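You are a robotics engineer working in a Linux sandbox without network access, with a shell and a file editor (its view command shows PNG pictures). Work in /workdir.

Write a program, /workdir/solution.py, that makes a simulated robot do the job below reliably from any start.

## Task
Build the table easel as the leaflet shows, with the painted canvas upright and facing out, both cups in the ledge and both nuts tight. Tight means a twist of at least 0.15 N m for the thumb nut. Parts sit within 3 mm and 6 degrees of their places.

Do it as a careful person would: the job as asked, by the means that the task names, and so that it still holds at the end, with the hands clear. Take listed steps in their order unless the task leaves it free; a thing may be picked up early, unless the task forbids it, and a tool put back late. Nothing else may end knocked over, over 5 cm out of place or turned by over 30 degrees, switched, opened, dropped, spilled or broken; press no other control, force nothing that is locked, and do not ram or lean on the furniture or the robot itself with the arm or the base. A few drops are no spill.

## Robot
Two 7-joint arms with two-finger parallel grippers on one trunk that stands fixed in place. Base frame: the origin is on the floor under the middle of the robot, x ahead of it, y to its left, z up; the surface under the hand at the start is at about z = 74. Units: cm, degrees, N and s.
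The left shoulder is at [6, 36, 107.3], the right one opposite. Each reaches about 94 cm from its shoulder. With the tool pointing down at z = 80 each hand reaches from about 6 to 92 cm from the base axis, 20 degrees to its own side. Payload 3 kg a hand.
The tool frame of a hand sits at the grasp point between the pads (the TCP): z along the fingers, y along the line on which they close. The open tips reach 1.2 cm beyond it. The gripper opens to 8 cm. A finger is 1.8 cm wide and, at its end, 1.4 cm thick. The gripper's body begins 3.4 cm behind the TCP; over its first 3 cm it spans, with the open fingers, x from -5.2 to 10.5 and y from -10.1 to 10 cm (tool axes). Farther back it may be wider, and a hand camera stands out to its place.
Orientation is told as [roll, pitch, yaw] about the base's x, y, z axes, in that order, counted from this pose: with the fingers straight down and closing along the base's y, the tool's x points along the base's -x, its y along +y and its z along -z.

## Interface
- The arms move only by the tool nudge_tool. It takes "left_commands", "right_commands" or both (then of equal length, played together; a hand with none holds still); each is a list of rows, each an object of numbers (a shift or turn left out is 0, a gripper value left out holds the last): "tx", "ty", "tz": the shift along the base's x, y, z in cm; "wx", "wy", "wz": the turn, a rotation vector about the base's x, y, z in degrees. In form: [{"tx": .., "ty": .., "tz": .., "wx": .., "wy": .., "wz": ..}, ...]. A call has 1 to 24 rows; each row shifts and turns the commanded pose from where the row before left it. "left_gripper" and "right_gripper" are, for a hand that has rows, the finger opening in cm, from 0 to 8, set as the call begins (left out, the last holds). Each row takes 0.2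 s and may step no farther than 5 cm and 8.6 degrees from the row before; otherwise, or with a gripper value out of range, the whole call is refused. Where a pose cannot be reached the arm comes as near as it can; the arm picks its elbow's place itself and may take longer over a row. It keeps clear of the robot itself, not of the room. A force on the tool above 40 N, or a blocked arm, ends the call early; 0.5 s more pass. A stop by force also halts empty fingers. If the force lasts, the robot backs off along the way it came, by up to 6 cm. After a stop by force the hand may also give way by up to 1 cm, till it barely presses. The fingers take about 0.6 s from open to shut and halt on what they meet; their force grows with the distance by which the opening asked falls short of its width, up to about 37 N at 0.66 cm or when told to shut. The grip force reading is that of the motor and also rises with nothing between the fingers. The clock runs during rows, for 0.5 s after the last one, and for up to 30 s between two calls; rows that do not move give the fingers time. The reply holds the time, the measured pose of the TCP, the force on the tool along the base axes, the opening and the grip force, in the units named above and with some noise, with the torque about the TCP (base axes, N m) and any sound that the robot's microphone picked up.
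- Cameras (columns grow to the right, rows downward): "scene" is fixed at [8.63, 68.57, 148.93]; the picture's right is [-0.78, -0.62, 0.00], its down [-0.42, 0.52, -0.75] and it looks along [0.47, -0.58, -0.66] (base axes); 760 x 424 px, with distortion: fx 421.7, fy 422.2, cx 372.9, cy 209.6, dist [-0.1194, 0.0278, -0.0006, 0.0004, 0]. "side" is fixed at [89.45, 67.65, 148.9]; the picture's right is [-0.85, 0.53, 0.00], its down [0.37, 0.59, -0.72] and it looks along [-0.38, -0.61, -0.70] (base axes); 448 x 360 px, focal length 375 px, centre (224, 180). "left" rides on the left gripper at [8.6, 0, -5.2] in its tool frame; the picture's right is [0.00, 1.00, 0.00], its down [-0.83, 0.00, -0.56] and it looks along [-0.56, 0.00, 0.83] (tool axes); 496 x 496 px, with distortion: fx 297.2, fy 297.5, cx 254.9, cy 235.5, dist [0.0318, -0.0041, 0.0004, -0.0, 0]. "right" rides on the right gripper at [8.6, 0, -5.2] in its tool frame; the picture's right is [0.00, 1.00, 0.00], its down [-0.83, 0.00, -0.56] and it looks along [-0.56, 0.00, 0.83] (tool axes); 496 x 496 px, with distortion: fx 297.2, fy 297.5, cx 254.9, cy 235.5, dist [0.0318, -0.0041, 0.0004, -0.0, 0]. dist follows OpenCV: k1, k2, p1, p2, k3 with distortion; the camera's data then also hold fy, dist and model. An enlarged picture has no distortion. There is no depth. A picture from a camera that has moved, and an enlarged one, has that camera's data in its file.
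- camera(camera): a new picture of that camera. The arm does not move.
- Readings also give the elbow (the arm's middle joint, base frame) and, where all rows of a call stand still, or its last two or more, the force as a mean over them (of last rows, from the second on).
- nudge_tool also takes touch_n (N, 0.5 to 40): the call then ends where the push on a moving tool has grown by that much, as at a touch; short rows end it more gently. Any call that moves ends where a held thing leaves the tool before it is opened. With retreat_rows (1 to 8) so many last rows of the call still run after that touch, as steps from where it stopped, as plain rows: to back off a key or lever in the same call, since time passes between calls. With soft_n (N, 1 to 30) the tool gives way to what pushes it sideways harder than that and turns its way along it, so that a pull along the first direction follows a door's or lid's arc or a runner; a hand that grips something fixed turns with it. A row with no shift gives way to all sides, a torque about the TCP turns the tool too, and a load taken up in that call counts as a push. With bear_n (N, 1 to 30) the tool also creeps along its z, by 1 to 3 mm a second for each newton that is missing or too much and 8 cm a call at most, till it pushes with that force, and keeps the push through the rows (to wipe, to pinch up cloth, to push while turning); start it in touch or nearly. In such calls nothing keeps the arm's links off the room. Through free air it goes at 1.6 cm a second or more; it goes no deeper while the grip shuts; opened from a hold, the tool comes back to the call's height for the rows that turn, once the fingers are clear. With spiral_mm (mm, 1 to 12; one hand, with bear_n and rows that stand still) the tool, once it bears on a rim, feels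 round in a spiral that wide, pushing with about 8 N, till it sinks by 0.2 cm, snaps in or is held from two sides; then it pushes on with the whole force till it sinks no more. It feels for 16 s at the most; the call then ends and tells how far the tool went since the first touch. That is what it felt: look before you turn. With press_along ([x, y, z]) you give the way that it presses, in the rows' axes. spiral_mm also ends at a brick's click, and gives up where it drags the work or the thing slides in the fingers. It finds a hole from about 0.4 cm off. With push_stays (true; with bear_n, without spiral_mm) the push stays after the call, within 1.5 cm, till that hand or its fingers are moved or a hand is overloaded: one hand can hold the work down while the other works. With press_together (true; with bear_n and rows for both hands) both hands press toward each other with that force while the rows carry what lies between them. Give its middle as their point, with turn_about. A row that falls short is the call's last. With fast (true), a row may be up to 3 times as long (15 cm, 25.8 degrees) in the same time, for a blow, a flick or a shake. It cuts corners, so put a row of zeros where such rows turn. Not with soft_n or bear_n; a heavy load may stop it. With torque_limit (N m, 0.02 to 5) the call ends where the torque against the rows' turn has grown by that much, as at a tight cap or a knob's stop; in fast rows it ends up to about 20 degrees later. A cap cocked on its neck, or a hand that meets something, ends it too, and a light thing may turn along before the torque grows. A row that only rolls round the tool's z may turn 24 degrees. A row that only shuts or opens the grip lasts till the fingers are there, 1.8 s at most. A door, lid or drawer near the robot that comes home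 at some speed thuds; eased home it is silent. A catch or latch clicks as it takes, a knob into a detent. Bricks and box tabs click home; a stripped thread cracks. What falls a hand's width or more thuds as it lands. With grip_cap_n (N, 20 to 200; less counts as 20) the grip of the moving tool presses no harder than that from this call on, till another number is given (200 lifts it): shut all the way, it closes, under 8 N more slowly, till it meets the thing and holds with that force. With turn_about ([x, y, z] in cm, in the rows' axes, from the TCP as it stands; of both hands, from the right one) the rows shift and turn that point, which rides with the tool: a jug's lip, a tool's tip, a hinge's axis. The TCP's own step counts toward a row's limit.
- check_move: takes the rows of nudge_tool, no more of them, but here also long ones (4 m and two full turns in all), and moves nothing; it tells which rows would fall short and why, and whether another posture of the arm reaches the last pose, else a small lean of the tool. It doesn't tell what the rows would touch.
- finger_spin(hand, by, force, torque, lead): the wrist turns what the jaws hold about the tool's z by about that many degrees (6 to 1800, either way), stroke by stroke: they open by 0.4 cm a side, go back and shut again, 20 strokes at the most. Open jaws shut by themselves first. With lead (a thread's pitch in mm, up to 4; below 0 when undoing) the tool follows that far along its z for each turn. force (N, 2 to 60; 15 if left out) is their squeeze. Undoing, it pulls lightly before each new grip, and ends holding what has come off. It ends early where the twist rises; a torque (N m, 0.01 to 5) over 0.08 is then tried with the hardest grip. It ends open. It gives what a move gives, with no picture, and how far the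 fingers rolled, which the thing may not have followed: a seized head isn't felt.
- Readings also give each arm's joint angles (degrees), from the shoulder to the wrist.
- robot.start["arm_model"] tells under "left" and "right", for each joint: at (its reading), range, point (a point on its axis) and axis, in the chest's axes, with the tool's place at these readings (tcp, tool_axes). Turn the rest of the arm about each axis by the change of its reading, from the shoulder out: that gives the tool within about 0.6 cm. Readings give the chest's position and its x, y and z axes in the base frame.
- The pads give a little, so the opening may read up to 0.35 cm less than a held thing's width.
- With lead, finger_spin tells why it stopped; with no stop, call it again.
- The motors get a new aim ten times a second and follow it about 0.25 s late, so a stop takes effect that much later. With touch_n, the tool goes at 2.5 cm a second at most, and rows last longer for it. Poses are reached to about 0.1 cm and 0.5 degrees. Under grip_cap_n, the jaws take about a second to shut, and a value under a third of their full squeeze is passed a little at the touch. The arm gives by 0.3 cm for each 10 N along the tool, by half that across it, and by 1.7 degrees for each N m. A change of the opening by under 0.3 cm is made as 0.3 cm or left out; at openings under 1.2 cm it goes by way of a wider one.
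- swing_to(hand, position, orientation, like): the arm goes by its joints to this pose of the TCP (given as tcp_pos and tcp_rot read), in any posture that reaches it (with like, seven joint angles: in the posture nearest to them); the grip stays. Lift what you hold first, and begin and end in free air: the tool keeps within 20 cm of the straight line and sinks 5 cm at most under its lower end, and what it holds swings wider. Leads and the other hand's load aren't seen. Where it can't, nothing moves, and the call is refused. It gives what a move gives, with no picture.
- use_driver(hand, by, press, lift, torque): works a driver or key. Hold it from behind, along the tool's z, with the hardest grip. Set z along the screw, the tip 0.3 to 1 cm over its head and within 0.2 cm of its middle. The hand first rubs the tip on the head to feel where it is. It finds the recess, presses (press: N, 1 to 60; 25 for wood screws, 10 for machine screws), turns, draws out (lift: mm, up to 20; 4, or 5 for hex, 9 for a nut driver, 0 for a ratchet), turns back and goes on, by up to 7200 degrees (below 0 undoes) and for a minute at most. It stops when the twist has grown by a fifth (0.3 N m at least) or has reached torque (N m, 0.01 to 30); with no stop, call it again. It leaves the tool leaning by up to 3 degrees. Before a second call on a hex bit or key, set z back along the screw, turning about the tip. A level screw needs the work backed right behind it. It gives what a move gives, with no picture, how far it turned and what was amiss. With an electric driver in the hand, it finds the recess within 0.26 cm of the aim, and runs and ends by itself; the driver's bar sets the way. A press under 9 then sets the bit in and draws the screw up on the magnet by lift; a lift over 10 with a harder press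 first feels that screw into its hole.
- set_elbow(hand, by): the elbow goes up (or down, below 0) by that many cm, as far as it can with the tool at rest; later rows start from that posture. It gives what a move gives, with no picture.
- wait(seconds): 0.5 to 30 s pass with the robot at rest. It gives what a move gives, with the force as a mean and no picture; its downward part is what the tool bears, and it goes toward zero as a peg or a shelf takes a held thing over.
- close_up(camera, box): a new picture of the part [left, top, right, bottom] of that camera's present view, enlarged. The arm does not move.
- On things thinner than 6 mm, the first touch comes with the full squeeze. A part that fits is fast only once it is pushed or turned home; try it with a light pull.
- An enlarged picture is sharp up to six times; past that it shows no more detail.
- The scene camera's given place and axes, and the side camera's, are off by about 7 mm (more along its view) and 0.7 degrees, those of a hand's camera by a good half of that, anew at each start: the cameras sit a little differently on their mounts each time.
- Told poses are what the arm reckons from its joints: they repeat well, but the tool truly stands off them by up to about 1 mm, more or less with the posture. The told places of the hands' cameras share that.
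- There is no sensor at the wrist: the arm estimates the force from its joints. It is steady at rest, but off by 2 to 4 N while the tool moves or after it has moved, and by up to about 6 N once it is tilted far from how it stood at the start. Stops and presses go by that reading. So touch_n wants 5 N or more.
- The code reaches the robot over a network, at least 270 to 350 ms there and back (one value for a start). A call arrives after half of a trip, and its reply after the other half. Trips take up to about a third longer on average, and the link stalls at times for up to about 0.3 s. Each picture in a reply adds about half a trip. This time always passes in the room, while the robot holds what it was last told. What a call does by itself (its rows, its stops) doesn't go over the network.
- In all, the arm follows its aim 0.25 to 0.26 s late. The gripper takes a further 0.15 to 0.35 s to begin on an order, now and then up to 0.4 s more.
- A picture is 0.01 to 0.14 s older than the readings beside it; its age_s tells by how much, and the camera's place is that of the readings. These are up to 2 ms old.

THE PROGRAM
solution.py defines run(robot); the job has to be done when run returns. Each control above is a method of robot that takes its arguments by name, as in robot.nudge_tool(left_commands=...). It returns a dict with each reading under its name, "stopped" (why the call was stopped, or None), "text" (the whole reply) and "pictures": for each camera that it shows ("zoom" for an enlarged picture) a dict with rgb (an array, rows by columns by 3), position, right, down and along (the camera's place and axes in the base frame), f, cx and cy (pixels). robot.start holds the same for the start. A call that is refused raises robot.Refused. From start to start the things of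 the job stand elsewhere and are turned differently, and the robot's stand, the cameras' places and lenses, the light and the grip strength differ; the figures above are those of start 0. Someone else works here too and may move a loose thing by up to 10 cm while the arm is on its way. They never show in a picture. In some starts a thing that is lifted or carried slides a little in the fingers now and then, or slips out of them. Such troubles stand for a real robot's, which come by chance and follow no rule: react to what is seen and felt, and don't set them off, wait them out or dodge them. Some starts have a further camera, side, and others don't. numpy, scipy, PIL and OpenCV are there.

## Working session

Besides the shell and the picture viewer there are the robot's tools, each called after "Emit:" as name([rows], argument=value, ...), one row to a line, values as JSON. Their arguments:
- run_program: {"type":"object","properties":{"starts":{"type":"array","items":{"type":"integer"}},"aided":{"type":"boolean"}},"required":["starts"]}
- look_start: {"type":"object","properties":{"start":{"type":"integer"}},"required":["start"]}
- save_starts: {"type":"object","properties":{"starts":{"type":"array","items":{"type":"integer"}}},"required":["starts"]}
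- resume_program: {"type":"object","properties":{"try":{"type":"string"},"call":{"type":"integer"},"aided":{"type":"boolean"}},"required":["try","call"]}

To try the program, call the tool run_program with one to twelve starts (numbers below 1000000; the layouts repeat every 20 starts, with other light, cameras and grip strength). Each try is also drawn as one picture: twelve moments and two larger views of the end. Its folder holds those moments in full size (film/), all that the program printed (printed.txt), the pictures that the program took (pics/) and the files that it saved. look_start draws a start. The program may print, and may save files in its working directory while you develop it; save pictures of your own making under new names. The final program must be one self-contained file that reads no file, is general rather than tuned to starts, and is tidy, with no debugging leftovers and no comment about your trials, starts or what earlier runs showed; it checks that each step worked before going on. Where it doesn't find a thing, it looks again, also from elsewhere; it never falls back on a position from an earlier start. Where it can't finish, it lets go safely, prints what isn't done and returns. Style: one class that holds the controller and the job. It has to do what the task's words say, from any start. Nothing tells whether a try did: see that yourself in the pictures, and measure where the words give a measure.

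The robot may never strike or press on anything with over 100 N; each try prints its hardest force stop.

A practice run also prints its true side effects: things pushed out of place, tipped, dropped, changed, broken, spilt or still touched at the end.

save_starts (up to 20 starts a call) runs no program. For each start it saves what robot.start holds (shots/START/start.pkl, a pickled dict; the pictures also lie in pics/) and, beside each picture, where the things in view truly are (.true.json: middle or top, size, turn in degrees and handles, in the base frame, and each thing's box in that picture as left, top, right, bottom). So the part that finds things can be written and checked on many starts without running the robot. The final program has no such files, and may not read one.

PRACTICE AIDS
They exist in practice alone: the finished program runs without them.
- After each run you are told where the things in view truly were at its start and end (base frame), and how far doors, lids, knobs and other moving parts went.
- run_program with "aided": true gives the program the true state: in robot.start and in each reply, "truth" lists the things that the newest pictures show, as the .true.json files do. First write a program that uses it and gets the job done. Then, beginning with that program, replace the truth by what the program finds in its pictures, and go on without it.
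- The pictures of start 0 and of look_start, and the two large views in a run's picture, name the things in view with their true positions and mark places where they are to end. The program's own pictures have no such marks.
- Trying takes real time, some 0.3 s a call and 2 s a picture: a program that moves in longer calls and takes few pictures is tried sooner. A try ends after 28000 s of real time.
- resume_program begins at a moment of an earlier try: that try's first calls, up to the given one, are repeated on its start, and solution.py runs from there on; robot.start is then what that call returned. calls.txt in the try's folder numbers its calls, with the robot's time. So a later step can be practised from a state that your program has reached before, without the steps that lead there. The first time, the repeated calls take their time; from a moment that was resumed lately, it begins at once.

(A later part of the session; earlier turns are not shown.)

```bash
cd /workdir && cat src/d_find.py src/d_search.py
```

```text
    # ------------------------------------------------------------ finding the parts

    def survey(self, shift=(0, 0, 0)):
        """Pictures of the whole table from above."""
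        views = []
        for hand in HANDS:
            if not self.held(hand):
                self.park(OTHER[hand])
                for spot in SURVEY_SPOTS[hand]:
                    camera = pose(turn=18 * Y) @ TOOL_DOWN @ self.mount[hand]
                    tool = placed_at(camera, np.add(spot, shift)) @ inverse(self.mount[hand])
                    while self.strain(hand, [tool]) > 0.3 and tool[0, 3] > 50:
                        tool = shifted(tool, -2 * X)
                    self.travel(hand, tool, grip=8)
                    views.append(self.snap(hand))
        return views

    def masked(self, view, layer):
        """A layer of the view with NaN where something known stands."""
        covered = np.zeros(layer.shape, np.uint8)
        for body in self.blockers(view):
            local = apply(inverse(self.camera(view)), body.corners)
            if local[:, 2].min() > 1:
                outline = cv2.convexHull(self.project(view.lens, local).astype(np.int32))
                cv2.fillConvexPoly(covered, outline, 1)
        return np.float32(np.where(cv2.dilate(covered, np.ones((7, 7))), np.nan, layer))

    def look_up(self, view, layer, grid):
        """A layer's values where the view shows a grid of points; NaN outside the picture."""
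        pixels = self.project(view.lens, apply(inverse(self.camera(view)), grid))
        return cv2.remap(np.float32(layer), np.float32(pixels), None, cv2.INTER_LINEAR,
                         borderValue=np.nan)

    def plans(self, views, layer, height):
        """Each view's layer laid on the table's grid at a height; NaN where it is hidden."""
        return np.array([self.look_up(view, self.masked(view, layer(view)), CELLS + height * Z)
                         for view in views])

    @staticmethod
    def merged(plans, unseen=0.2):
        count = np.isfinite(plans).sum(0)
        return np.where(count, np.nansum(plans, 0) / np.maximum(count, 1), unseen).astype(np.float32)

    @staticmethod
    def stencil(solids, frame, border):
        """Weights that add up a plan inside these solids' outline and subtract it just outside."""
        outlines = [apply(frame, body.corners)[:, 1::-1] / CELL for body in solids]
        half = int(max(np.abs(outline).max() for outline in outlines) + border / CELL + 3)
        inside = np.zeros((2 * half + 1,) * 2, np.uint8)
        for outline in outlines:
            fine = np.rint((outline + half) * 16).astype(np.int32)
            cv2.fillConvexPoly(inside, cv2.convexHull(fine), 1, shift=4)
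        distance = cv2.distanceTransform(1 - inside, cv2.DIST_L2, 3) * CELL
        ring = (distance > 0.2) & (distance < border)
        return (inside / inside.sum() - ring / ring.sum()).astype(np.float32)

    @staticmethod
    def peaks(score, count, gap):
        """The places and values of a plan's highest hills."""
        tops = np.argwhere((score == cv2.dilate(score, np.ones((int(gap / CELL) | 1,) * 2)))
                           & (score > score.max() / 10))
        tops = tops[np.argsort(-score[tuple(tops.T)])[:count]]
        return [(CELLS[i, j], score[i, j]) for i, j in tops]

    @staticmethod
    def resting(model, up, yaw, spot=(0, 0, 0)):
        """The part's pose with this axis up, its middle over the spot and its foot at it."""
        frame = pose(turn=yaw * Z) @ pose(turn=180 * X if up[2] < -0.9 else swing(up, Z))
        middle, foot = apply(frame, model.middle), apply(frame, model.corners)[:, 2].min()
        return shifted(frame, np.subtract(spot, [*middle[:2], foot]))

    def matches(self, model, up, plan, allowed, border=1.0, yaws=None, count=4):
        """The best places for the part's outline in a plan, each with its score."""
        if yaws is None:
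            yaws = np.linspace(0, 360, 2 * int(12 + 2 * model.size), endpoint=False)
        found = []
        for yaw in yaws:
            kernel = self.stencil(model.solids, self.resting(model, up, yaw), border)
            score = cv2.filter2D(plan, -1, kernel, borderType=cv2.BORDER_REPLICATE) * allowed
            found += [(value, yaw, spot) for spot, value in self.peaks(score, count, 3)]
        chosen = []
        for value, yaw, spot in sorted(found, key=lambda match: -match[0]):
            if len(chosen) < count and value > 0.3 and not any(
                    length(spot - s) < 2 and abs((yaw - y + 180) % 360 - 180) < 25 + 400 * (
                        len(model.turns) > 4) for _, y, s in chosen):
                chosen.append((value, yaw, spot))
        return chosen

    def nearest_views(self, views, point, count=3):
        def offside(view):
            pixel = self.project(view.lens, apply(inverse(self.camera(view)), point))
            return length(pixel - np.array(view.warm.shape[::-1]) * [0.5, 0.4])
        return sorted(views, key=offside)[:count]

    def fit_guess(self, kind, place, views):
        """Fits a part from a guessed place; it lies level unless it leans on something."""
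        model = SHAPES[kind]
        views = self.nearest_views(views, apply(place, model.middle))
        level = self.fit(new_thing(kind, place), views, [0.4, 0.4, 0.04, 0.1, 0.1, 3])
        if level.support > 0.8:
            return level
        leaning = self.fit(new_thing(kind, place), views, [0.4, 0.4, 0.4, 4, 4, 3])
        sunk = apply(leaning.place, model.corners)[:, 2].min() < TABLE_TOP - 0.4
        return leaning if leaning.found > 1.2 * level.found and not sunk else level

    def find_furniture(self, views):
        """Finds the table's green top, the parts board on it and the leaflet behind that."""
        green = self.merged(self.plans(views, lambda view: view.green, TABLE_TOP), 0)
        patches = ndimage.label(ndimage.binary_opening(green > 0.6, iterations=3))[0]
        large = (np.bincount(patches.ravel()) * CELL ** 2 > 100)[patches] & (patches > 0)
        if not large.any():
            raise RuntimeError("the table is not in view")
        found = self.matches(SHAPES["board"], Z, 1 - green, self.hull_of(large), 3, range(-120, -59))
        if not found:
            raise RuntimeError("the parts board is not in view")
        _, yaw, spot = found[0]
        self.board = self.add_thing("board", pose(spot + TABLE_TOP * Z, yaw * Z))
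        self.locate(self.board, self.nearest_views(views, self.board.place[:3, 3], 6),
                    [0.7, 0.7, 0.02, 0.01, 0.01, 0.7], needed=0)
        self.table = self.hull_of(large | self.near_board(5))
        white = self.merged(self.plans(views, self.whiteness, TABLE_TOP), 0)
        foot = Record(solids=[prism(rectangle(0, 0, 42, 6), 0, 1)], middle=np.zeros(3), turns=[0],
                      corners=np.zeros((1, 3)))
        found = self.matches(foot, Z, 1 - green + white, self.table, 3, range(-120, -59, 2))
        for _, yaw, spot in found:
            if apply(inverse(self.board.place), spot)[1] > 18:
                self.add_thing("leaflet", pose(spot + TABLE_TOP * Z, yaw * Z) @ pose(-3 * Y))
                break

    @staticmethod
    def hull_of(cells):
        outline = cv2.convexHull(np.argwhere(cells)[:, ::-1].astype(np.int32))
        return cv2.fillConvexPoly(np.zeros(GRID_SIZE, np.uint8), outline, 1)

    @staticmethod
    def whiteness(view):
        return ((view.brightness > 160) | (view.warmth > 0.08)) & ~view.warm & ~view.green

    def find_cloths(self, views):
        """Adds the bulky things that lie on the table beside the board."""
        green = self.merged(self.plans(views, lambda view: view.green, TABLE_TOP), 1)
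        covered = np.uint8((green < 0.3) & ~self.near_board(1)) * self.table
        disc = cv2.getStructuringElement(cv2.MORPH_ELLIPSE, (int(8 / CELL),) * 2)
        patches, count = ndimage.label(cv2.morphologyEx(covered, cv2.MORPH_OPEN, disc))
        for number in range(1, count + 1):
            outline = cv2.boxPoints(cv2.minAreaRect(np.float32(CELLS[patches == number, :2])))
            self.add_thing("cloth", pose(TABLE_TOP * Z), shape([prism(outline, 0, 4.5, (0, 1))]))

    def near_board(self, margin):
        """The cells of the table's grid that lie within a margin round the board."""
        local = np.abs(apply(inverse(self.board.place), CELLS))
        return (local[..., 0] < 41 + margin) & (local[..., 1] < 15 + margin)

    def missing(self, kind):
        return SHAPES[kind].count - sum(thing.kind == kind for thing in self.things)

    def spot_parts(self, kind, views):
        """Adds the parts of this kind that the survey shows and that aren't known yet."""
        model, guesses, count = SHAPES[kind], [], 3 + 2 * self.missing(kind)
        allowed, yaws = cv2.dilate(self.table, np.ones((9, 9))), [0] if kind == "nut" else None
        for up in model.rests:
            top = TABLE_TOP + BOARD_THICKNESS + np.ptp(model.corners @ up)
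            if kind == "canvas":
                plan = self.merged(self.plans(views, self.whiteness, top)) ** 2
                allowed, yaws = self.near_board(10), range(0, 180, 3)
            else:
                plan = self.merged(self.plans(views, lambda view: view.warm, top - 0.3))
            for value, yaw, spot in self.matches(model, up, plan, allowed, yaws=yaws, count=count):
                guesses.append((value, self.resting(model, up, yaw,
                                                    spot + self.surface_under(spot) * Z)))
        fits = []
        for value, place in sorted(guesses, key=lambda guess: -guess[0])[:count + 2]:
            fit = self.fit_guess(kind, place, views)
            fits.append((value * fit.support * min(1, fit.found / 15), fit))
        for _, fit in sorted(fits, key=lambda rated: -rated[0]):
            if self.missing(kind) and fit.support > 0.45 and self.is_vacant(model, fit.place):
                self.add_thing(kind, self.facing_out(fit.place, views) if kind == "canvas"
                               else fit.place)

    def facing_out(self, place, views):
        """The canvas's pose with the more colourful of its faces as the front."""
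        def colourfulness(frame):
            points = apply(frame, [(x, -0.8, z) for x in range(-5, 6) for z in range(2, 13)])
            for view in sorted(views, key=lambda view: (inverse(frame) @ view.told)[1, 3]):
                eye = self.camera(view)[:3, 3]
                pixels = self.project(view.lens, apply(inverse(self.camera(view)), points))
                seen = ((pixels > 0) & (pixels < view.warm.shape[::-1])).all(1)
                seen &= ~self.hidden(points, eye, self.blockers(view), 0.3)
                if seen.mean() > 0.6 and unit(eye - points[0]) @ frame[:3, 1] < -0.2:
                    columns, rows = pixels[seen].astype(int).T
                    return view.greenness[rows, columns].std()
            return 0.05

        return max((place, place @ HALF_TURN), key=colourfulness)

    def is_vacant(self, model, place):
        """Whether the part could be at this place without lying inside another one."""
        core = apply(place, (model.corners + 2 * model.middle) / 3)
        return self.clearance(core, self.obstacles([self.board]), 0) > -0.1

    def glints(self, views):
        """Places where something small and grey, such as a steel cup, stands out on the table."""
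        def corners(view):
            strength = cv2.cornerMinEigenVal(view.brightness / np.median(view.brightness), 5)
            return np.sqrt(strength.clip(0)) * (1 - cv2.dilate(np.uint8(view.warm), np.ones((9, 9))))

        plans = self.plans(views, corners, TABLE_TOP + 2.7)
        seen = np.isfinite(plans)
        blurred = np.array([cv2.GaussianBlur(plan, (0, 0), 1 / CELL) for plan in np.nan_to_num(plans)])
        score = np.exp(self.merged(np.where(seen, np.log(blurred + 1e-3), np.nan), -7))
        score -= cv2.medianBlur(cv2.resize(score, None, fx=0.2, fy=0.2), 5).repeat(5, 0).repeat(5, 1) * 2
        spots = self.peaks(score * cv2.dilate(self.table, np.ones((13, 13))), 8, 5)
        return [spot + self.surface_under(spot) * Z for spot, _ in spots]

    def spot_cups(self, views):
        """Takes a close look at each glint, till both cups are known."""
        for spot in self.glints(views):
            room = self.clearance(np.array([spot + 1.6 * Z]), self.obstacles([self.board]), 0)
            if self.missing("cup") and room > 0.5:
                self.examine_glint(spot)

    def best_cup(self, spot, view):
        """The fit of a cup that stands, lies or leans on the board's edge near this spot."""
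        levels = list({self.surface_under(spot + (x, y, 0)) for x, y in circle(0, 0, 3, 8)})
        guesses, lean = [(Z, 0)] * 10 + [(X, yaw) for yaw in range(0, 180, 8)], 0.5
        if len(levels) > 1:
            guesses, lean = guesses + [(unit(3 * Z + X), yaw) for yaw in range(0, 360, 15)], 10
        foot = np.array([*spot[:2], np.mean(levels)])
        places = [self.resting(SHAPES["cup"], up, yaw, foot + pose(turn=137 * k * Z)[:3, 0])
                  for k, (up, yaw) in enumerate(guesses)]
        for slack, keep in ((0.9, 5), (0.4, 2), (0.2, 1)):
            fits = [self.fit(new_thing("cup", place), [view],
                             [slack, slack, 0.1 + lean / 30, lean, lean, 8]) for place in places]
            fits.sort(key=lambda fit: -fit.support * min(1, fit.found / 30)
                      - 0.3 * self.is_steel(fit.place, view))
            places = [fit.place for fit in fits[:keep]]
        return fits[0]

    def examine_glint(self, spot):
        """Adds a cup if there is one at this spot; a slanting look tells which end is open."""
        hand, model = self.nearest_hand(spot), SHAPES["cup"]
        around = apply(pose(spot), prism(rectangle(0, 0, 5, 5), 0, 3.6).corners)
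        self.park(OTHER[hand])
        views = [self.look_at(hand, around, 22)]
        fit = self.best_cup(spot, views[0])
        if fit.support < 0.3 or not self.is_steel(fit.place, views[0]):
            return
        axis = fit.place[:3, 2] * np.sign(fit.place[0, 2])
        yaw = np.degrees(np.arctan2(axis[1], axis[0])) * (abs(axis[2]) < 0.7)
        for turn in (0, 180, 60):
            views.append(self.look_at(hand, around, 22, yaw + turn, -15))
            fit = self.fit(new_thing("cup", fit.place), views, [0.3, 0.3, 0.4, 3, 3, 3])
            sight = unit(self.camera(views[-1])[:3, 3] - apply(fit.place, model.middle))
            place = fit.place if sight @ fit.place[:3, 2] > 0 else fit.place @ CUP_FLIP
            if fit.support < 0.4 or not self.is_vacant(model, place):
                return
            if sight @ place[:3, 2] > 0.35:
                place = place if self.is_mouth(place, views[-1]) else place @ CUP_FLIP
                self.add_thing("cup", frame_of(place[:3, 3], place[:3, 2], Z + X / 1000))
                return

    def is_steel(self, place, view):
        """Whether the view is colourless and has bright and dark spots where the cup would be."""
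        middle = apply(inverse(self.camera(view)) @ place, SHAPES["cup"].middle)
        disc = [middle + (x, y, 0) for radius in (0.3, 0.6, 0.9, 1.2) for x, y in circle(0, 0, radius)]
        pixels = self.project(view.lens, np.array(disc)).T[::-1]
        coloured, brightness = (ndimage.map_coordinates(np.float32(layer), pixels, order=1)
                                for layer in (view.green | view.warm, view.brightness))
        return coloured.mean() < 0.1 and np.percentile(brightness, 95) > 1.27 * np.percentile(brightness, 15)

    def is_mouth(self, place, view):
        """Whether the cup's upper end has a thin, bright rim; its bottom is an even mirror."""
        rings = [[(x, y, 3.4) for x, y in circle(0, 0, r)] for r in np.linspace(1.25, 1.55, 7)]
        pixels = self.project(view.lens, apply(inverse(self.camera(view)) @ place, rings))
        values = np.log(ndimage.map_coordinates(view.brightness, pixels.T[::-1], order=1) + 5)
        return np.median((values[:, 2:] - values[:, :-2]).max(1)) > 0.2

    # ------------------------------------------------------------ searching for a dropped part

    def views_round(self, points, distance):
        """Slanting pictures of these points from all sides."""
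        views = []
        for hand in HANDS:
            self.park(OTHER[hand])
            for yaw in (30, 90, 150):
                with contextlib.suppress(RuntimeError):
                    views.append(self.look_at(hand, points, distance, -SIDE[hand] * yaw, -4))
        return views

    def unexplained(self, kind, view):
        """A layer: 1 at this kind's colour, -2 at other colours, 0 where something known is."""
        coloured = np.uint8(self.whiteness(view) if kind == "canvas" else view.warm)
        coloured = cv2.morphologyEx(coloured, cv2.MORPH_CLOSE, np.ones((7, 7)))
        return np.nan_to_num(self.masked(view, 3.0 * coloured - 2))

    def lump(self, kind, views, grid):
        """The points of a grid that make up the largest unknown body of this kind's colour."""
        flat = grid.reshape(-1, grid.shape[2], 3)
        layers = np.nan_to_num([self.look_up(view, self.unexplained(kind, view), flat) for view in views])
        votes = ((layers > 0).sum(0) * (layers >= 0).all(0)).reshape(grid.shape[:3])
        labels, _ = ndimage.label(votes > 1)
        weights = np.bincount(labels.ravel(), (votes.ravel() - 1).clip(0) ** 2)
        return grid[(labels == weights.argmax()) & (votes > 1)]

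    def outline_poses(self, kind, views, lump):
        """Poses in which the part's outline best covers what is unexplained in the views."""
        model, random = SHAPES[kind], self.random
        faces = model.solids[0].faces - model.middle
        normals = np.cross(faces[:, 1] - faces[:, 0], faces[:, 2] - faces[:, 0])
        pick = random.choice(len(faces), 250, p=length(normals) / length(normals).sum())
        points = (random.dirichlet((1, 1, 1), 250)[..., None] * faces[pick]).sum(1)
        layers = [cv2.GaussianBlur(self.unexplained(kind, view), (0, 0), 2) for view in views]
        middles, turns = random.choice(lump, 1200), Rotation.random(1200, random).as_matrix()
        scores = np.full(1200, -np.inf)
        for width in np.geomspace(1, 0.05, 70):
            moved = middles + random.normal(0, 1.5 * width, middles.shape)
            turned = Rotation.from_rotvec(random.normal(0, width / 3, middles.shape)).as_matrix() @ turns
            cloud, values = points @ turned.transpose(0, 2, 1) + moved[:, None], 0
            for view, layer in zip(views, layers):
                facing = np.abs(unit(view.told[:3, 3] - lump.mean(0)) @ turned @ unit(normals[pick]).T)
                values += (np.nan_to_num(self.look_up(view, layer, cloud)) * facing).mean(1)
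            better = values > scores
            middles[better], turns[better], scores[better] = moved[better], turned[better], values[better]
        return [frame_of(middles[k], turns[k, :, 2], turns[k, :, 0]) @ pose(-model.middle)
                for k in np.argsort(-scores) if scores[k] > scores.max() / 2]

    def identify(self, kind, views, lump):
        """Adds a part of this kind if one, in any pose, fits the lump."""
        model, places = SHAPES[kind], []
        for place in self.outline_poses(kind, views, lump):
            twins = [place @ pose(turn=turn * Z) for turn in model.turns]
            place = max(twins, key=lambda twin: max(twin[2, :3] @ up for up in model.rests))
            if len(places) < 70 and all(length(shift) + length(turn) / 15 > 1.7 for shift, turn in (
                    difference(place @ pose(model.middle), other @ pose(model.middle)) for other in places)):
                places.append(place)
        for slack, keep in ((0.4, 6), (0.2, 2), (0.1, 1)):
            fits = [self.fit(new_thing(kind, place), views, [slack] * 3 + [15 * slack] * 3)
                    for place in places]
            fits = sorted(fits, key=lambda fit: -fit.support ** 2 * fit.found)[:keep]
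            places = [fit.place for fit in fits]
        if fits and fits[0].support > 0.45:
            self.add_thing(kind, places[0])

    def search(self, survey):
        """Searches the easel, then the table, for missing parts that may lie anyhow."""
        for kind, on_easel in itertools.product(KINDS[2:-1], (True, False)):
            if self.missing(kind):
                if on_easel:
                    space = apply(self.base.place, WORK_SPACE.corners)
                    views = self.views_round(space, 36)
                    grid = apply(self.base.place, np.moveaxis(np.mgrid[-18:18:0.4, -16:16:0.4, 0:28:0.4], 0, 3))
                else:
                    views = survey
                    grid = apply(self.board.place, np.moveaxis(np.mgrid[-48:48:0.5, -24:20:0.5, 0:6:0.5], 0, 3))
                lump = self.lump(kind, views, grid)
                if len(lump) > 20:
                    self.identify(kind, self.views_round(lump, 28), lump)
```

```bash
cd /workdir && cat src/e_plan.py src/g_job.py src/h_build.py
```

```text
    # ------------------------------------------------------------ planning

    def effort(self, hand, tool, opening, bodies, rise=0):
        """The cost of bringing the open hand to this pose, from behind and from above."""
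        points = self.hand_points(opening)
        swept = np.concatenate([apply(tool, points - back * Z) for back in (0, 2, 5, BACK_OFF)]
                               + [apply(tool, points) + up * Z for up in np.arange(2, rise + 4, 2)])
        room = self.clearance(swept, [body for body in bodies if body.owner is not self.board], 0)
        ground = self.clearance(swept, [body for body in bodies if body.owner is self.board])
        if room < 0.1 or ground < -0.2:
            return np.inf
        tools = [tool, tool @ pose(-BACK_OFF * Z)] + [shifted(tool, (rise + 4) * Z)] * (rise > 0)
        return 0.4 / room + self.strain(hand, tools, bodies)

    def ways_to_take(self, thing, holds):
        """Each hand and hold that can take the thing, with its cost, cheapest first."""
        bodies, ways = self.obstacles([thing]), []
        for hand, hold in itertools.product(HANDS, holds):
            tool = self.where(thing) @ hold.frame
            for play in (1.6, 0.9) if tool[2, 2] < -0.5 else ():
                cost = self.effort(hand, tool, hold.width + play, bodies) + (1.6 - play)
                failures = sum(h == hand and frame is hold.frame for h, frame in self.holds_failed)
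                ways.append(Record(thing=thing, hand=hand, cost=cost + hold.dislike + failures,
                                   hold=Record(**{**vars(hold), "play": play})))
                if cost < 1.5:
                    break
        return sorted((way for way in ways if way.cost < np.inf), key=lambda way: way.cost)

    def way_to_seat(self, thing, hand, hold, seat, known):
        """The cost of seating the part with this hold, and the turn of the seat that suits it."""
        bodies, options = self.obstacles([thing]), []
        for turn in thing.shape.turns:
            goal = seat @ pose(turn=turn * Z)
            key = (hand, *np.rint(10.1 * goal @ hold.frame).astype(int).flat)
            if key not in known:
                known[key] = self.effort(hand, self.base.place @ goal @ hold.frame,
                                         hold.width + 1, bodies, thing.shape.lead)
            options.append((known[key], goal))
        return min(options, key=lambda option: option[0])

    def direct_way(self, things, seat, known):
        """The cheapest way for one hand to take one of these parts to the seat, or None."""
        best = None
        for way in (way for thing in things for way in self.ways_to_take(thing, thing.shape.grasps)):
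            limit = best.cost if best else 6
            if way.cost < limit:
                cost, way.seat = self.way_to_seat(way.thing, way.hand, way.hold, seat, known)
                way.cost += cost
                best = way if way.cost < limit else best
        return best

    def handover_way(self, things, seat, known):
        """The cheapest way for one hand to lift a part and the other to seat it, or None."""
        things, options = [thing for thing in things if thing.kind in HANDED_OVER], []
        for way in (way for thing in things for way in self.ways_to_take(thing, thing.shape.lifts)):
            giver = self.bodies(gripper_solids(way.hold.width + 1), way.hold.frame)
            for hold in way.thing.shape.grasps:
                points = apply(hold.frame, self.hand_points(hold.width + hold.play))
                room = self.clearance(points, giver, -np.inf)
                if room > 0.15 and hold.frame[:3, 2] @ way.hold.frame[:3, 2] < 0.7:
                    cost, goal = self.way_to_seat(way.thing, OTHER[way.hand], hold, seat, known)
                    options.append((way.cost + cost + 0.3 / room, way, hold, goal))
        for cost, way, hold, goal in sorted(options, key=lambda option: option[0])[:6]:
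            way.meeting = self.meeting_place(way, hold) if cost < np.inf else None
            if way.meeting is not None:
                way.second_hold, way.seat = hold, goal
                return way
        return None

    def meeting_place(self, way, hold):
        """A pose of the part in the air at which the second hand can take it over, or None."""
        first, second = way.hold.frame[:3, 2], hold.frame[:3, 2]
        across = first - second + 0.05 * (hold.frame[:3, 3] - way.hold.frame[:3, 3])
        to_part = inverse(frame_of(way.thing.shape.middle, -first - second, across))
        upright = frame_of((0, 0, 0), Z, -SIDE[way.hand] * Y)
        bodies, best = self.obstacles([way.thing]), (2.5, None)
        x = np.clip(self.board.place[0, 3], 50, 56)
        options = itertools.product((96, 102, 108), (-4, 6), (0, -30, 30, -60, 60), (0, -25, 25))
        for dislike, (z, y, yaw, lean) in sorted(
                ((o[0] - 96) / 40 + abs(o[2]) / 300 + abs(o[3]) / 200, o) for o in options):
            place = pose((x, y, z), yaw * Z) @ pose(turn=lean * Y) @ upright @ to_part
            room = self.clearance(apply(place, self.part_points[way.thing.kind]), bodies, enough=4)
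            cost = dislike if room >= 4 else np.inf
            for hand, grip in ((way.hand, way.hold), (OTHER[way.hand], hold)):
                if cost < best[0] - 0.3:
                    cost += self.effort(hand, place @ grip.frame, grip.width + 2, bodies)
                else:
                    cost = np.inf
            best = min(best, (cost, place), key=lambda option: option[0])
        return best[1]

    def free_places(self, thing, near, turns=(0,), up=None, tight=False):
        """Places on the board, clear of the other things, nearest to a point first.

        Unless they may be tight, they leave room to work round the easel.
        """
        bodies = self.obstacles([thing, self.board])
        bodies += self.bodies([FOOTPRINT if tight else WORK_SPACE], self.site())
        now = self.where(thing)
        if up is None:
            up = self.rests_of(thing)[0]
        level = pose(turn=swing(now[:3, :3] @ up, Z)) @ now
        yaw = heading(level @ inverse(self.resting(thing.shape, up, 0)))
        options = []
        for x, y, turn in itertools.product(range(-38, 39, 2), range(-12, 13, 2), turns):
            spot = apply(self.board.place, (x, y, BOARD_THICKNESS))
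            place = self.resting(thing.shape, up, yaw + turn, spot)
            on_board = np.abs(apply(inverse(self.board.place) @ place, thing.shape.corners))
            if (on_board[:, :2] < (40, 14)).all():
                room = self.clearance(apply(place, self.part_points[thing.kind]), bodies, 0, 5)
                if room > (0.8 if tight else 2):
                    options.append((length(spot - near) - 6 * room + abs(turn) / 30, turn, place))
        chosen = []
        for _, turn, place in sorted(options, key=lambda option: option[0]):
            if all(turn != t or length(place[:3, 3] - p[:3, 3]) > 5 for t, p in chosen):
                chosen.append((turn, place))
                yield place

    def rests_of(self, thing):
        """The part's axes that can point up, the one that now does so first."""
        return sorted(thing.shape.rests, key=lambda axis: -self.where(thing)[2, :3] @ axis)

    def ways_to_carry(self, thing, places):
        """For each of these places that one hand can move the thing to, the cheapest way."""
        bodies = self.obstacles([thing])
        takes = self.ways_to_take(thing, thing.shape.lifts + thing.shape.grasps)
        twins = [pose(turn=turn * Z) for turn in thing.shape.turns]
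        for place in places if takes else ():
            best, tried = Record(cost=6), 0
            for way in takes:
                twin = min(twins, key=lambda twin: (place @ twin @ way.hold.frame)[2, 2].round(1))
                tool = place @ twin @ way.hold.frame
                if way.cost + 0.5 < best.cost and tool[2, 2] < -0.5 and tried < 12:
                    cost, tried = self.effort(way.hand, tool, way.hold.width + 1.2, bodies), tried + 1
                    if cost < 2 and way.cost + cost < best.cost:
                        best = Record(**{**vars(way), "cost": way.cost + cost}, place=place, twin=twin)
            if best.cost < 6:
                yield best

    def way_to_carry(self, thing, places):
        return next(self.ways_to_carry(thing, places), None)

    def staging_ways(self, thing, seat, up):
        """Ways to set the part down, with this axis up, between where it lies and its seat."""
        round_foot = abs(up[2]) == 1 and len(thing.shape.turns) > 4
        near = (thing.place[:3, 3] + apply(self.base.place, seat[:3, 3] * [3, 0, 0])) / 2
        places = self.free_places(thing, near, range(-135, 181, 180 if round_foot else 45), up)
        return self.ways_to_carry(thing, list(itertools.islice(places, 60)))

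    def staging_way(self, things, seat, known):
        """A way to move one of these parts to where there is a cheap way on to the seat."""
        best = (np.inf, None)
        for rest, plan in itertools.product(range(len(things[0].shape.rests)),
                                            (self.direct_way, self.handover_way)):
            for thing in things:
                lying = thing.place
                for way in self.staging_ways(thing, seat, self.rests_of(thing)[rest]):
                    thing.place = way.place
                    onward = way.cost + 1 < best[0] and plan([thing], seat, known)
                    thing.place = lying
                    if onward and way.cost + onward.cost < best[0]:
                        best = (way.cost + onward.cost, way)
                    if best[0] < 2.5:
                        break
            if best[1]:
                break
        return best[1]

    def freeing_way(self, things):
        """A way to move one of these parts to an open place that both hands reach."""
        middle = self.base.place[:3, 3] - 30 * Y
        for thing in things:
            places = self.free_places(thing, middle, range(-135, 181, 45))
            way = length(thing.place[:3, 3] - middle) > 8 and self.way_to_carry(
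                thing, itertools.islice(places, 60))
            if way and length(way.place[:3, 3] - thing.place[:3, 3]) > 5:
                return way
        return None

    def clearing_way(self, things):
        """A way to move a part from beside these ones or, if they lie free, from beside the easel."""
        bodies = [body for thing in things for body in self.bodies(thing.shape.solids, thing.place)]
        if any(self.ways_to_take(thing, thing.shape.lifts + thing.shape.grasps) for thing in things):
            bodies = self.bodies([WORK_SPACE], self.base.place)

        def gap(thing, place):
            return self.clearance(apply(place, self.part_points[thing.kind]), bodies, 0, 7)

        others = [other for kind in KINDS[2:] if kind != things[0].kind for other in self.loose(kind)]
        for other in sorted(others, key=lambda other: gap(other, other.place)):
            way = gap(other, other.place) < 5 and self.way_to_carry(other, (
                place for place in self.free_places(other, other.place[:3, 3])
                if gap(other, place) > gap(other, other.place) + 1.9))
            if way:
                return way
        return None

    # ------------------------------------------------------------ the job

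    def take_stock(self, views, kinds):
        """Brings the list of loose things up to date from a survey."""
        afresh = not self.board
        if afresh:
            self.find_furniture(views)
        for thing in [thing for kind in kinds for thing in self.loose(kind)]:
            nearest = self.nearest_views(views, apply(thing.place, thing.shape.middle))
            fit = self.fit(thing, nearest, [0.1, 0.1, 0.05, 0.5, 0.5, 1], search=False)
            if fit.support < (0.25 if thing.kind == "cup" else 0.55) and fit.expected > 8:
                self.forget(thing)
        for kind in kinds:
            if self.missing(kind) and kind != "cup":
                self.spot_parts(kind, views)
        if self.missing("base") and not afresh:
            self.things.append(self.base)
        self.base = next(iter(self.loose("base")), None)
        if afresh:
            self.find_cloths(views)
        for kind in ("canvas", "base"):
            if self.missing(kind):
                raise RuntimeError(f"the {kind} was not found")
        if self.loose("canvas") and not self.loose("holder"):
            self.add_thing("holder", self.loose("canvas")[0].place)
        if "cup" in kinds:
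            self.spot_cups(views)

    def look_round(self, shift):
        """Surveys the table; the first time, the cameras are measured as well."""
        views = self.survey(shift)
        if len(self.calibrated) < 2:
            self.take_stock(views, ("canvas", "base", "rail"))
            for hand in HANDS:
                if hand not in self.calibrated:
                    self.calibrate(hand)
            self.things, self.board = [], None
        self.take_stock(views, KINDS)
        return views

    def find_parts(self):
        """Looks for the parts from up to three sides; any still hidden may show later."""
        for shift in SURVEY_SHIFTS[:3]:
            if any(self.missing(kind) for kind in KINDS):
                self.look_round(shift)

    def site(self):
        """The base's place for the build: on the board, between the parts, facing the robot."""
        board = self.board.place
        back = np.clip(52 - board[0, 3], -4.5, 4.5)
        return board @ pose((-3, back, BOARD_THICKNESS))

    def loose_in(self, space, frame, kinds):
        zone = self.bodies([space], frame)
        return [thing for kind in kinds for thing in self.loose(kind)
                if self.clearance(apply(thing.place, self.part_points[kind]), zone, 0) < 1]

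    def clear(self, space, frame, kinds):
        """Moves the loose parts of these kinds that lie in a space to free places."""
        for thing in self.loose_in(space, frame, kinds):
            way = self.way_to_carry(thing, self.free_places(thing, thing.place[:3, 3]))
            if way:
                self.carry(way)
            else:
                self.salvage(thing)

    def position_base(self):
        """Clears the site and puts the base on it."""
        self.clear(WORK_SPACE, self.site(), ("cup", "nut"))
        self.clear(FOOTPRINT, self.site(), KINDS[2:])
        shift, turn = difference(self.base.place, self.site())
        if length(shift) > 1.5 or length(turn) > 4 or abs(shift[2]) > 0.2:
            way = self.way_to_carry(self.base, [self.site()])
            if not way:
                raise RuntimeError("no hand can move the base")
            self.carry(way)
        hand = self.nearest_hand(self.base.place[:3, 3])
        self.park(OTHER[hand])
        view = self.look_at(hand, self.corners_of(self.base), 32)
        self.locate(self.base, [view], [0.3, 0.3, 0.05, 0.1, 0.1, 2])

    def seated(self, seat):
        return next((thing for thing in self.things if thing.seat is seat), None)

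    def do_step(self, kind, seat):
        self.clear(FOOTPRINT, self.base.place, [other for other in KINDS[2:] if other != kind])
        thing = self.seated(seat) or self.mount_part(kind, seat)
        if kind == "nut":
            self.tighten(thing)
        self.inspect(thing)

    def free_hands(self):
        """Puts down whatever the hands hold, and takes them out of the way."""
        for hand in sorted(HANDS, key=lambda hand: bool(self.held(hand))):
            thing = self.held(hand)
            if thing and self.opening(hand) < thing.width - 0.6:
                self.forget(thing)
            if self.held(hand):
                self.lay_down(hand)
            elif self.clearance(apply(self.tool(hand), self.hand_points(self.opening(hand))),
                                self.obstacles(hands=[OTHER[hand]])) < 1.5:
                self.let_go(hand)
            self.park(hand)

    def persist(self, step, *arguments):
        """Does a step; after trouble, looks over the table and tries again. Tells if it worked."""
        self.holds_used = []
        for shift in [None, *SURVEY_SHIFTS[::-1]]:
            self.holds_failed = list(self.holds_used)
            try:
                if shift:
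                    self.free_hands()
                    self.search(self.look_round(shift))
                step(*arguments)
                return True
            except (RuntimeError, ValueError) as trouble:
                print(f"Trouble: {trouble}.")
        return False

    def build(self):
        """Does the leaflet's steps in their order, and ends with the hands empty and clear."""
        jobs = [("find the parts", self.find_parts), ("put the base in place", self.position_base)]
        jobs += [(f"fit the {kind}", self.do_step, kind, seat) for kind, seat in STEPS]
        while jobs and self.persist(*jobs[0][1:]):
            jobs.pop(0)
        if not self.persist(self.free_hands):
            jobs.append(("take the hands clear",))
        print("Not done: " + ", ".join(job[0] for job in jobs) if jobs else "The easel is built.")


def run(robot):
    EaselBuilder(robot).build()
```

```bash
cd /workdir && cat src/f_handle.py
```

```text
    # ------------------------------------------------------------ looking closely

    def viewpoint(self, hand, point, distance, yaw, pitch):
        """The tool's pose that has the point in the clear part of the camera's view."""
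        tool = pose(turn=yaw * Z) @ pose(turn=pitch * Y) @ TOOL_DOWN
        return shifted(tool, point - apply(tool @ self.mount[hand], distance * unit([0, -0.14, 1])))

    def look_at(self, hand, points, distance, yaw=0, pitch=18, without=None):
        """A picture of these points from the reachable viewpoint that is nearest the one asked."""
        bodies, middle = self.obstacles([self.held(hand)], [OTHER[hand]]), points.mean(0)
        screens = [body for body in bodies if body.owner is not without
                   and body.corners[:, 2].max() > points[:, 2].max() + 2]
        options = []
        for turn, lower in itertools.product(range(-180, 180, 30), (0, 16, 32, -16)):
            tool = self.viewpoint(hand, middle, distance, yaw + turn, pitch - lower)
            covered = self.hidden(points, (tool @ self.mount[hand])[:3, 3], screens, 0).mean()
            options.append((abs(turn) / 60 + abs(lower) / 20 + 8 * covered, tool))
        for _, tool in sorted(options, key=lambda option: option[0]):
            if (self.clearance(apply(tool, self.hand_points(8)), bodies) > 2
                    and self.strain(hand, [tool], bodies) < 1.2):
                self.travel(hand, tool, grip=None if self.held(hand) else 8)
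                return self.snap(hand, points, 2)
        raise RuntimeError(f"the {hand} hand has no viewpoint")

    def corners_of(self, thing):
        return apply(self.where(thing), thing.shape.corners)

    def nearest_hand(self, point):
        return min(HANDS, key=lambda hand: length((point - self.arms[hand]["point"][0])[:2]))

    def best_fit(self, thing, views, slack, axes=np.eye(4)):
        """The fit next to the known place or, if that one is poor, a better one from farther off."""
        result = self.fit(thing, views, slack, axes, search=False)
        for enough, widening, gain in ((0.93, 1, 1), (0.75, 4, 1.15)):
            if result.supports[-1] < enough:
                wider = self.fit(thing, views, np.multiply(slack, widening), axes)
                result = wider if wider.found > gain * result.found else result
        return result

    def locate(self, thing, views, slack, axes=np.eye(4), needed=0.4):
        """Corrects the thing's place from pictures, the last of which has to show it there."""
        result = self.best_fit(thing, views, slack, axes)
        if result.supports[-1] < needed * (0.7 if thing.kind == "cup" else 1):
            if thing.carrier is None and thing is not self.base:
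                self.forget(thing)
            raise RuntimeError(f"the {thing.kind} is not where it was expected")
        thing.place = result.place

    def find_easel(self, views, slack, without=None):
        """Corrects the base's place from it and the ledge and rail on it; tells if they showed."""
        parts = [thing for thing in self.things if thing.kind in ("ledge", "rail")
                 and thing.carrier == "base" and thing is not without]
        model = joined([(self.base.shape, np.eye(4))] + [(part.shape, part.place) for part in parts])
        origin = self.base.place[:3, 3]
        height = self.surface_under(origin) + np.clip(origin[2] - self.surface_under(origin), -0.2, 0.2)
        level = pose([*origin[:2], height], heading(self.base.place) * Z)
        result = self.best_fit(new_thing("easel", level, None, model, (self.base, *parts)), views,
                               [slack, slack, 0.1, 0.1, 0.1, 4 * slack])
        showed = result.supports[-1] > 0.4 and result.found > 20
        if showed:
            self.base.place = result.place
        return showed

    def calibrate(self, hand):
        """Measures how the camera sits on the hand, from views of one part from all sides."""
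        self.park(OTHER[hand])
        thing = min(self.loose("base") + self.loose("rail"), key=lambda t: (
            length((t.place[:3, 3] - self.arms[hand]["point"][0])[:2]) - 1.5 * t.shape.size))
        views = [self.look_at(hand, self.corners_of(thing), distance, -SIDE[hand] * yaw, pitch)
                 for distance, yaw, pitch in
                 [(30, -60, 10), (38, 0, 30), (26, 0, -5), (30, 90, 18), (28, 170, 10)]]
        for slack in (0.5, 0.2):
            result = self.fit(thing, views, [slack] * 3 + [2] * 3, calibrate=True)
            if min(result.supports) < 0.45:
                raise RuntimeError(f"the views of the {thing.kind} disagree")
            thing.place = result.place
            self.mount_error[hand] = self.mount_error[hand] @ result.remount
        self.calibrated.add(hand)

    # ------------------------------------------------------------ taking and letting go

    def set_grip(self, hand, opening):
        self.follow(hand, [], grip=opening, rest=6)

    def reach_for(self, hand, thing, hold):
        """Brings the open fingers round a thing, looking at it on the way."""
        views = []
        for back, slack in ((BACK_OFF, 0.5), (3.5, 0.2)):
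            goal = self.where(thing) @ hold.frame @ pose(-back * Z)
            if views:
                self.move(hand, goal)
            else:
                self.travel(hand, goal, grip=hold.width + hold.play)
            views.append(self.snap(hand, self.corners_of(thing), 1.5))
            if thing.carrier in HANDS:
                self.locate(thing, views, [slack / 2] * 3 + [1] * 3, thing.place @ hold.frame)
            else:
                self.locate(thing, views, [slack, slack, 0.15, 1, 1, 8 * slack])
        goal = self.where(thing) @ hold.frame
        self.move(hand, goal @ pose(-1.5 * Z), step=1)
        self.follow(hand, [goal], step=0.4, touch_n=8)
        if length(self.tool(hand)[:3, 3] - goal[:3, 3]) > 0.45:
            raise RuntimeError(f"the fingers met something on their way round the {thing.kind}")

    def take(self, hand, thing, hold):
        """Closes a hand on a thing that lies in the room or is in the other hand."""
        self.holds_used.append((hand, hold.frame))
        self.reach_for(hand, thing, hold)
        self.set_grip(hand, 0)
        if not -0.55 < self.opening(hand) - hold.width < 0.3:
            self.set_grip(hand, hold.width + hold.play)
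            raise RuntimeError(f"the fingers did not close on the {thing.kind}")
        giver = thing.carrier
        self.hand_to(hand, thing)
        self.centre_in_hand(thing, hold)
        if giver:
            self.let_go(giver)
            self.park(giver)
        else:
            self.move(hand, shifted(self.tool(hand), 4 * Z), step=1.5)
        self.check_hold(hand)

    @staticmethod
    def centre_in_hand(thing, hold):
        """The pads set the part square and midway between them."""
        place = pose(turn=swing(thing.place[:3, :3] @ hold.frame[:3, 1], Y)) @ thing.place
        thing.place = shifted(place, -(place @ hold.frame)[1, 3] * Y)
        thing.width = hold.width

    def check_hold(self, hand):
        """Measures how the part sits in the fingers; it may have slid."""
        thing = self.held(hand)
        if self.opening(hand) < thing.width - 0.6:
            raise RuntimeError(f"the {thing.kind} slipped out of the fingers")
        view = self.snap(hand, self.corners_of(thing))
        self.locate(thing, [view], [0.15, 0.06, 0.15, 0.4, 2, 0.4])

    def let_go(self, hand):
        """Opens the fingers a little and draws them back."""
        self.set_grip(hand, self.opening(hand) + 1.2)
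        self.move(hand, self.tool(hand) @ pose(-BACK_OFF * Z), step=2)

    def move(self, hand, goal, step=2.5):
        """A short, straight move through free air."""
        stopped = self.follow(hand, [goal], step=step)
        if stopped:
            raise RuntimeError(f"the {hand} hand was stopped ({stopped})")

    def set_down(self, hand, place):
        """Lowers the held thing on this place till it touches, and leaves it there."""
        thing = self.held(hand)
        goal = place @ inverse(thing.place)
        self.travel(hand, shifted(goal, 0.8 * Z))
        self.follow(hand, [shifted(goal, -0.2 * Z)], step=0.15, touch_n=5)
        self.hand_to(None, thing)
        thing.place = placed_at(thing.place, [*thing.place[:2, 3], place[2, 3]])
        self.let_go(hand)

    def lay_down(self, hand):
        """Gets rid of a held part at a free place on the board, in a stable pose if it can."""
        thing = self.held(hand)
        self.move(hand, shifted(self.tool(hand), 2 * Z))
        view = self.snap(hand, self.corners_of(thing))
        self.locate(thing, [view], [0.3, 0.06, 0.3, 0.4, 4, 0.4], needed=0)
        held_as, bodies = thing.place, self.obstacles([thing])
        rests = [(held_as @ pose(turn=turn * Z), up)
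                 for turn in thing.shape.turns for up in thing.shape.rests]
        rests.sort(key=lambda rest: rest[0][2, :3] @ rest[1])
        rests = rests[:2] + [(held_as, self.where(thing)[2, :3])]
        for (thing.place, up), tight in itertools.product(rests, (False, True)):
            places = self.free_places(thing, self.where(thing)[:3, 3], (0, 90, -90, 180), up, tight)
            for place in itertools.islice(places, 60):
                if self.effort(hand, place @ inverse(thing.place), thing.width + 1.2, bodies) < 3:
                    return self.set_down(hand, place)
        self.follow(hand, [shifted(self.tool(hand), -35 * Z)], step=0.5, touch_n=5)
        self.forget(thing)
        return self.let_go(hand)

    def carry(self, way):
        """Moves a thing to another place on the board."""
        self.park(OTHER[way.hand])
        self.take(way.hand, way.thing, way.hold)
        way.thing.place = way.thing.place @ inverse(way.twin)
        self.travel(way.hand, shifted(way.place, 1.5 * Z) @ inverse(way.thing.place))
        self.check_hold(way.hand)
        self.set_down(way.hand, way.place)

    def salvage(self, thing):
        """Takes an awkwardly lying part by any hold and lays it down; tells if there was a hold."""
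        holds = [Record(**{**vars(hold), "frame": hold.frame @ pose(turn=tilt * Y)})
                 for hold in thing.shape.lifts + thing.shape.grasps for tilt in range(-75, 76, 15)]
        ways = self.ways_to_take(thing, holds)
        if ways:
            way = ways[self.random.integers(min(len(ways), 1 + len(self.holds_failed)))]
            self.park(OTHER[way.hand])
            self.take(way.hand, thing, way.hold)
            self.lay_down(way.hand)
        return bool(ways)

    # ------------------------------------------------------------ putting a part in its place

    def hover(self, thing, seat, gap):
        """The tool's pose that has the held part this far over the mouth of its seat."""
        return shifted(self.base.place @ seat, (thing.shape.lead + gap) * Z) @ inverse(thing.place)

    def guides(self, kind, seat):
        """What a part has to meet, where that isn't the base itself, and at which points."""
        uprights = [thing for thing in self.things if thing.kind == "upright"]
        if kind == "nut":
            stud = new_thing("stud", pose((seat[0, 3], 0, 2.6)), "base", parts=uprights)
            return [(stud, seat[:3, 3])]
        if kind in ("ledge", "rail"):
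            return [(thing, apply(thing.place, 20 * Z)) for thing in uprights]
        return [(thing, apply(seat, x * X)) for thing in self.things if thing.kind == "ledge"
                for x in {"canvas": (-7, 7), "cup": (0,)}.get(kind, ())]

    def find_seat(self, kind, seat, views, slack):
        """Finds the easel in the views, and corrects the seat for the play of the parts on it."""
        showed, found = self.find_easel(views, slack), []
        for guide, point in self.guides(kind, seat):
            lean = 0.4 * (guide.kind != "stud")
            result = self.fit(guide, views, [0.12, 0.12, 0.06, lean, lean, 2 * lean])
            if result.support > 0.35 and result.found > 8:
                found.append((point, apply(result.place @ inverse(guide.place), point)))
        if not showed and not found:
            raise RuntimeError("the easel is not where it was expected")
        if len(found) == 2:
            seat = seat @ pose(turn=Z * swing(*np.diff(found, axis=0)[0]))
        return shifted(seat, np.diff(found, axis=1).mean(0)[0]) if found else seat

    def line_up(self, hand, seat):
        """Brings the held part over its seat, with both in the same pictures; returns the seat."""
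        thing, views, found = self.held(hand), [], seat
        for (back, aside), slack in zip((*thing.shape.peeks, (0, 0)), (0.3, 0.1, 0.05)):
            goal = self.hover(thing, pose(-aside * Y) @ found, 0.6) @ pose(-back * Z)
            if views:
                self.move(hand, goal)
            else:
                self.travel(hand, goal)
            if back:
                self.check_hold(hand)
            if back and thing.kind in ("rail", "nut", "cup"):
                views += [self.snap(hand, apply(self.base.place, [point]), 2.5)
                          for _, point in self.guides(thing.kind, seat)]
            views.append(self.snap(hand))
            found = self.find_seat(thing.kind, seat, views, slack)
        self.settle(hand, self.hover(thing, found, 0.4))
        return found

    def shortfall(self, hand, seat):
        """How far the held part is above its seat."""
        thing = self.held(hand)
        return (self.where(thing) - self.base.place @ seat)[2, 3]

    def lower(self, hand, seat, beyond, force):
        """Lowers the held part to its seat and this far beyond, or till it meets this force."""
        thing, stopped = self.held(hand), None
        while not stopped and self.shortfall(hand, seat) + beyond > 0.12:
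            gap = max(self.shortfall(hand, seat) - 3, -beyond)
            goal = self.hover(thing, seat, gap - thing.shape.lead)
            stopped = self.follow(hand, [goal], step=0.3 if gap > 0 else 0.2, touch_n=force)
            if gap <= 0:
                return
            self.check_hold(hand)

    def press(self, hand, force, rows, **options):
        """Bears down on the held part for the time of so many rows."""
        stopped = self.follow(hand, [], rest=rows, bear_n=force, press_along=[0, 0, -1], **options)
        if "passed its limit" in (stopped or ""):
            raise RuntimeError(f"something is in the way of the {self.held(hand).kind}")

    def push_home(self, hand, seat):
        """Puts the part into its seat. Pressing on the ledge's ends would lever it up again."""
        thing = self.held(hand)
        for feel in (False, True, False):
            if thing.kind in ("ledge", "cup"):
                self.lower(hand, seat, -0.05, 6)
            else:
                self.lower(hand, seat, 0.2, 8)
                if feel and self.shortfall(hand, seat) > thing.shape.lead / 2:
                    self.press(hand, 12, 4, spiral_mm=4)
                self.press(hand, 15, 8)
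            self.check_hold(hand)
            if self.shortfall(hand, seat) < 0.3:
                return True
        return False

    def fetch(self, kind, seat):
        """Gets a part of this kind into a hand that can seat it; returns that hand and the seat."""
        if not self.loose(kind):
            raise RuntimeError(f"no {kind} was found")
        for _ in range(4):
            things, known = self.loose_in(FOOTPRINT, self.base.place, [kind]) or self.loose(kind), {}
            way = self.direct_way(things, seat, known) or self.handover_way(things, seat, known)
            if way:
                break
            way = (self.staging_way(things, seat, known) or self.freeing_way(things)
                   or self.clearing_way(things))
            if way:
                self.carry(way)
            elif not any(self.salvage(thing) for thing in things):
                raise RuntimeError(f"no hand can take the {kind} where it lies")
        else:
            raise RuntimeError(f"there is no way to take the {kind}")
        self.park(OTHER[way.hand])
        self.take(way.hand, way.thing, way.hold)
        if not hasattr(way, "meeting"):
            return way.hand, way.seat
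        self.travel(way.hand, way.meeting @ inverse(way.thing.place))
        self.check_hold(way.hand)
        self.take(OTHER[way.hand], way.thing, way.second_hold)
        return OTHER[way.hand], way.seat

    def start_nut(self, hand, seat):
        """Slips the nut over the stud's tip, down to where the thread takes it."""
        self.lower(hand, seat, -0.65, 6)
        self.press(hand, 6, 4)
        if self.shortfall(hand, seat) > 0.9:
            self.press(hand, 8, 4, spiral_mm=3)
        self.check_hold(hand)
        return self.shortfall(hand, seat) < 0.9

    def spin(self, hand, degrees):
        """Turns the nut between the jaws; returns whether the twist reached the torque."""
        stopped = self.act("finger_spin", hand=hand, by=degrees, lead=1, force=20, torque=NUT_TORQUE)
        return "torque" in (stopped or "")

    def tighten(self, nut):
        """Runs a started nut down till the twist has twice reached the torque."""
        ways = self.ways_to_take(nut, nut.shape.grasps)
        if not ways:
            raise RuntimeError("no hand can reach the nut")
        hand, hold, stops = ways[0].hand, ways[0].hold, 0
        self.park(OTHER[hand])
        self.reach_for(hand, nut, hold)
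        for _ in range(10):
            stops += self.spin(hand, 900)
            view = self.snap(hand, self.corners_of(nut))
            self.locate(nut, [view], [0.15, 0.15, 0.2, 0.5, 0.5, 0.01])
            if stops == 2:
                return self.let_go(hand)
            point = apply(self.where(nut), hold.frame[:3, 3])
            self.settle(hand, frame_of(point, -Z, self.tool(hand)[:3, 0]))
        raise RuntimeError("the nut does not come tight")

    def mount_part(self, kind, seat):
        """Fetches a part, puts it in its seat and lets it go; returns the part."""
        hand, goal = self.fetch(kind, seat)
        thing = self.held(hand)
        for _ in range(3):
            found = self.line_up(hand, goal)
            if (self.start_nut if kind == "nut" else self.push_home)(hand, found):
                break
            self.move(hand, self.hover(thing, found, 2), step=1)
        else:
            raise RuntimeError(f"the {thing.kind} did not go in")
        self.hand_to("base", thing)
        thing.place, thing.seat = thing.place @ inverse(goal) @ seat, seat
        if kind == "nut":
            self.spin(hand, 360)
        self.let_go(hand)
        return thing

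    def inspect(self, thing):
        """Checks that a part sits in its seat; one that doesn't counts as loose again."""
        hand = min(HANDS, key=lambda hand: length((self.tool(hand) - self.where(thing))[:3, 3]))
        views = [self.snap(hand)]
        for yaw in (0, 60, -60, None):
            thing.place = thing.seat
            self.find_easel(views, 0.25, thing)
            self.locate(thing, views, [0.15, 0.15, 0.15, 1, 1, 1], needed=0)
            result = self.fit(thing, views, [0.05, 0.05, 0.05, 0.5, 0.5, 0.5], search=False)
            shift, turn = difference(thing.seat, thing.place)
            if result.support > 0.45 and result.found > 10 and length(shift) < 0.45 and length(turn) < 6:
                thing.place = thing.seat
                return
            if yaw is not None:
                self.park(OTHER[hand])
                views.append(self.look_at(hand, self.corners_of(thing), 28, yaw, 0, thing))
        self.hand_to(None, thing)
        thing.seat = None
        raise RuntimeError(f"the {thing.kind} is not in its seat")
```

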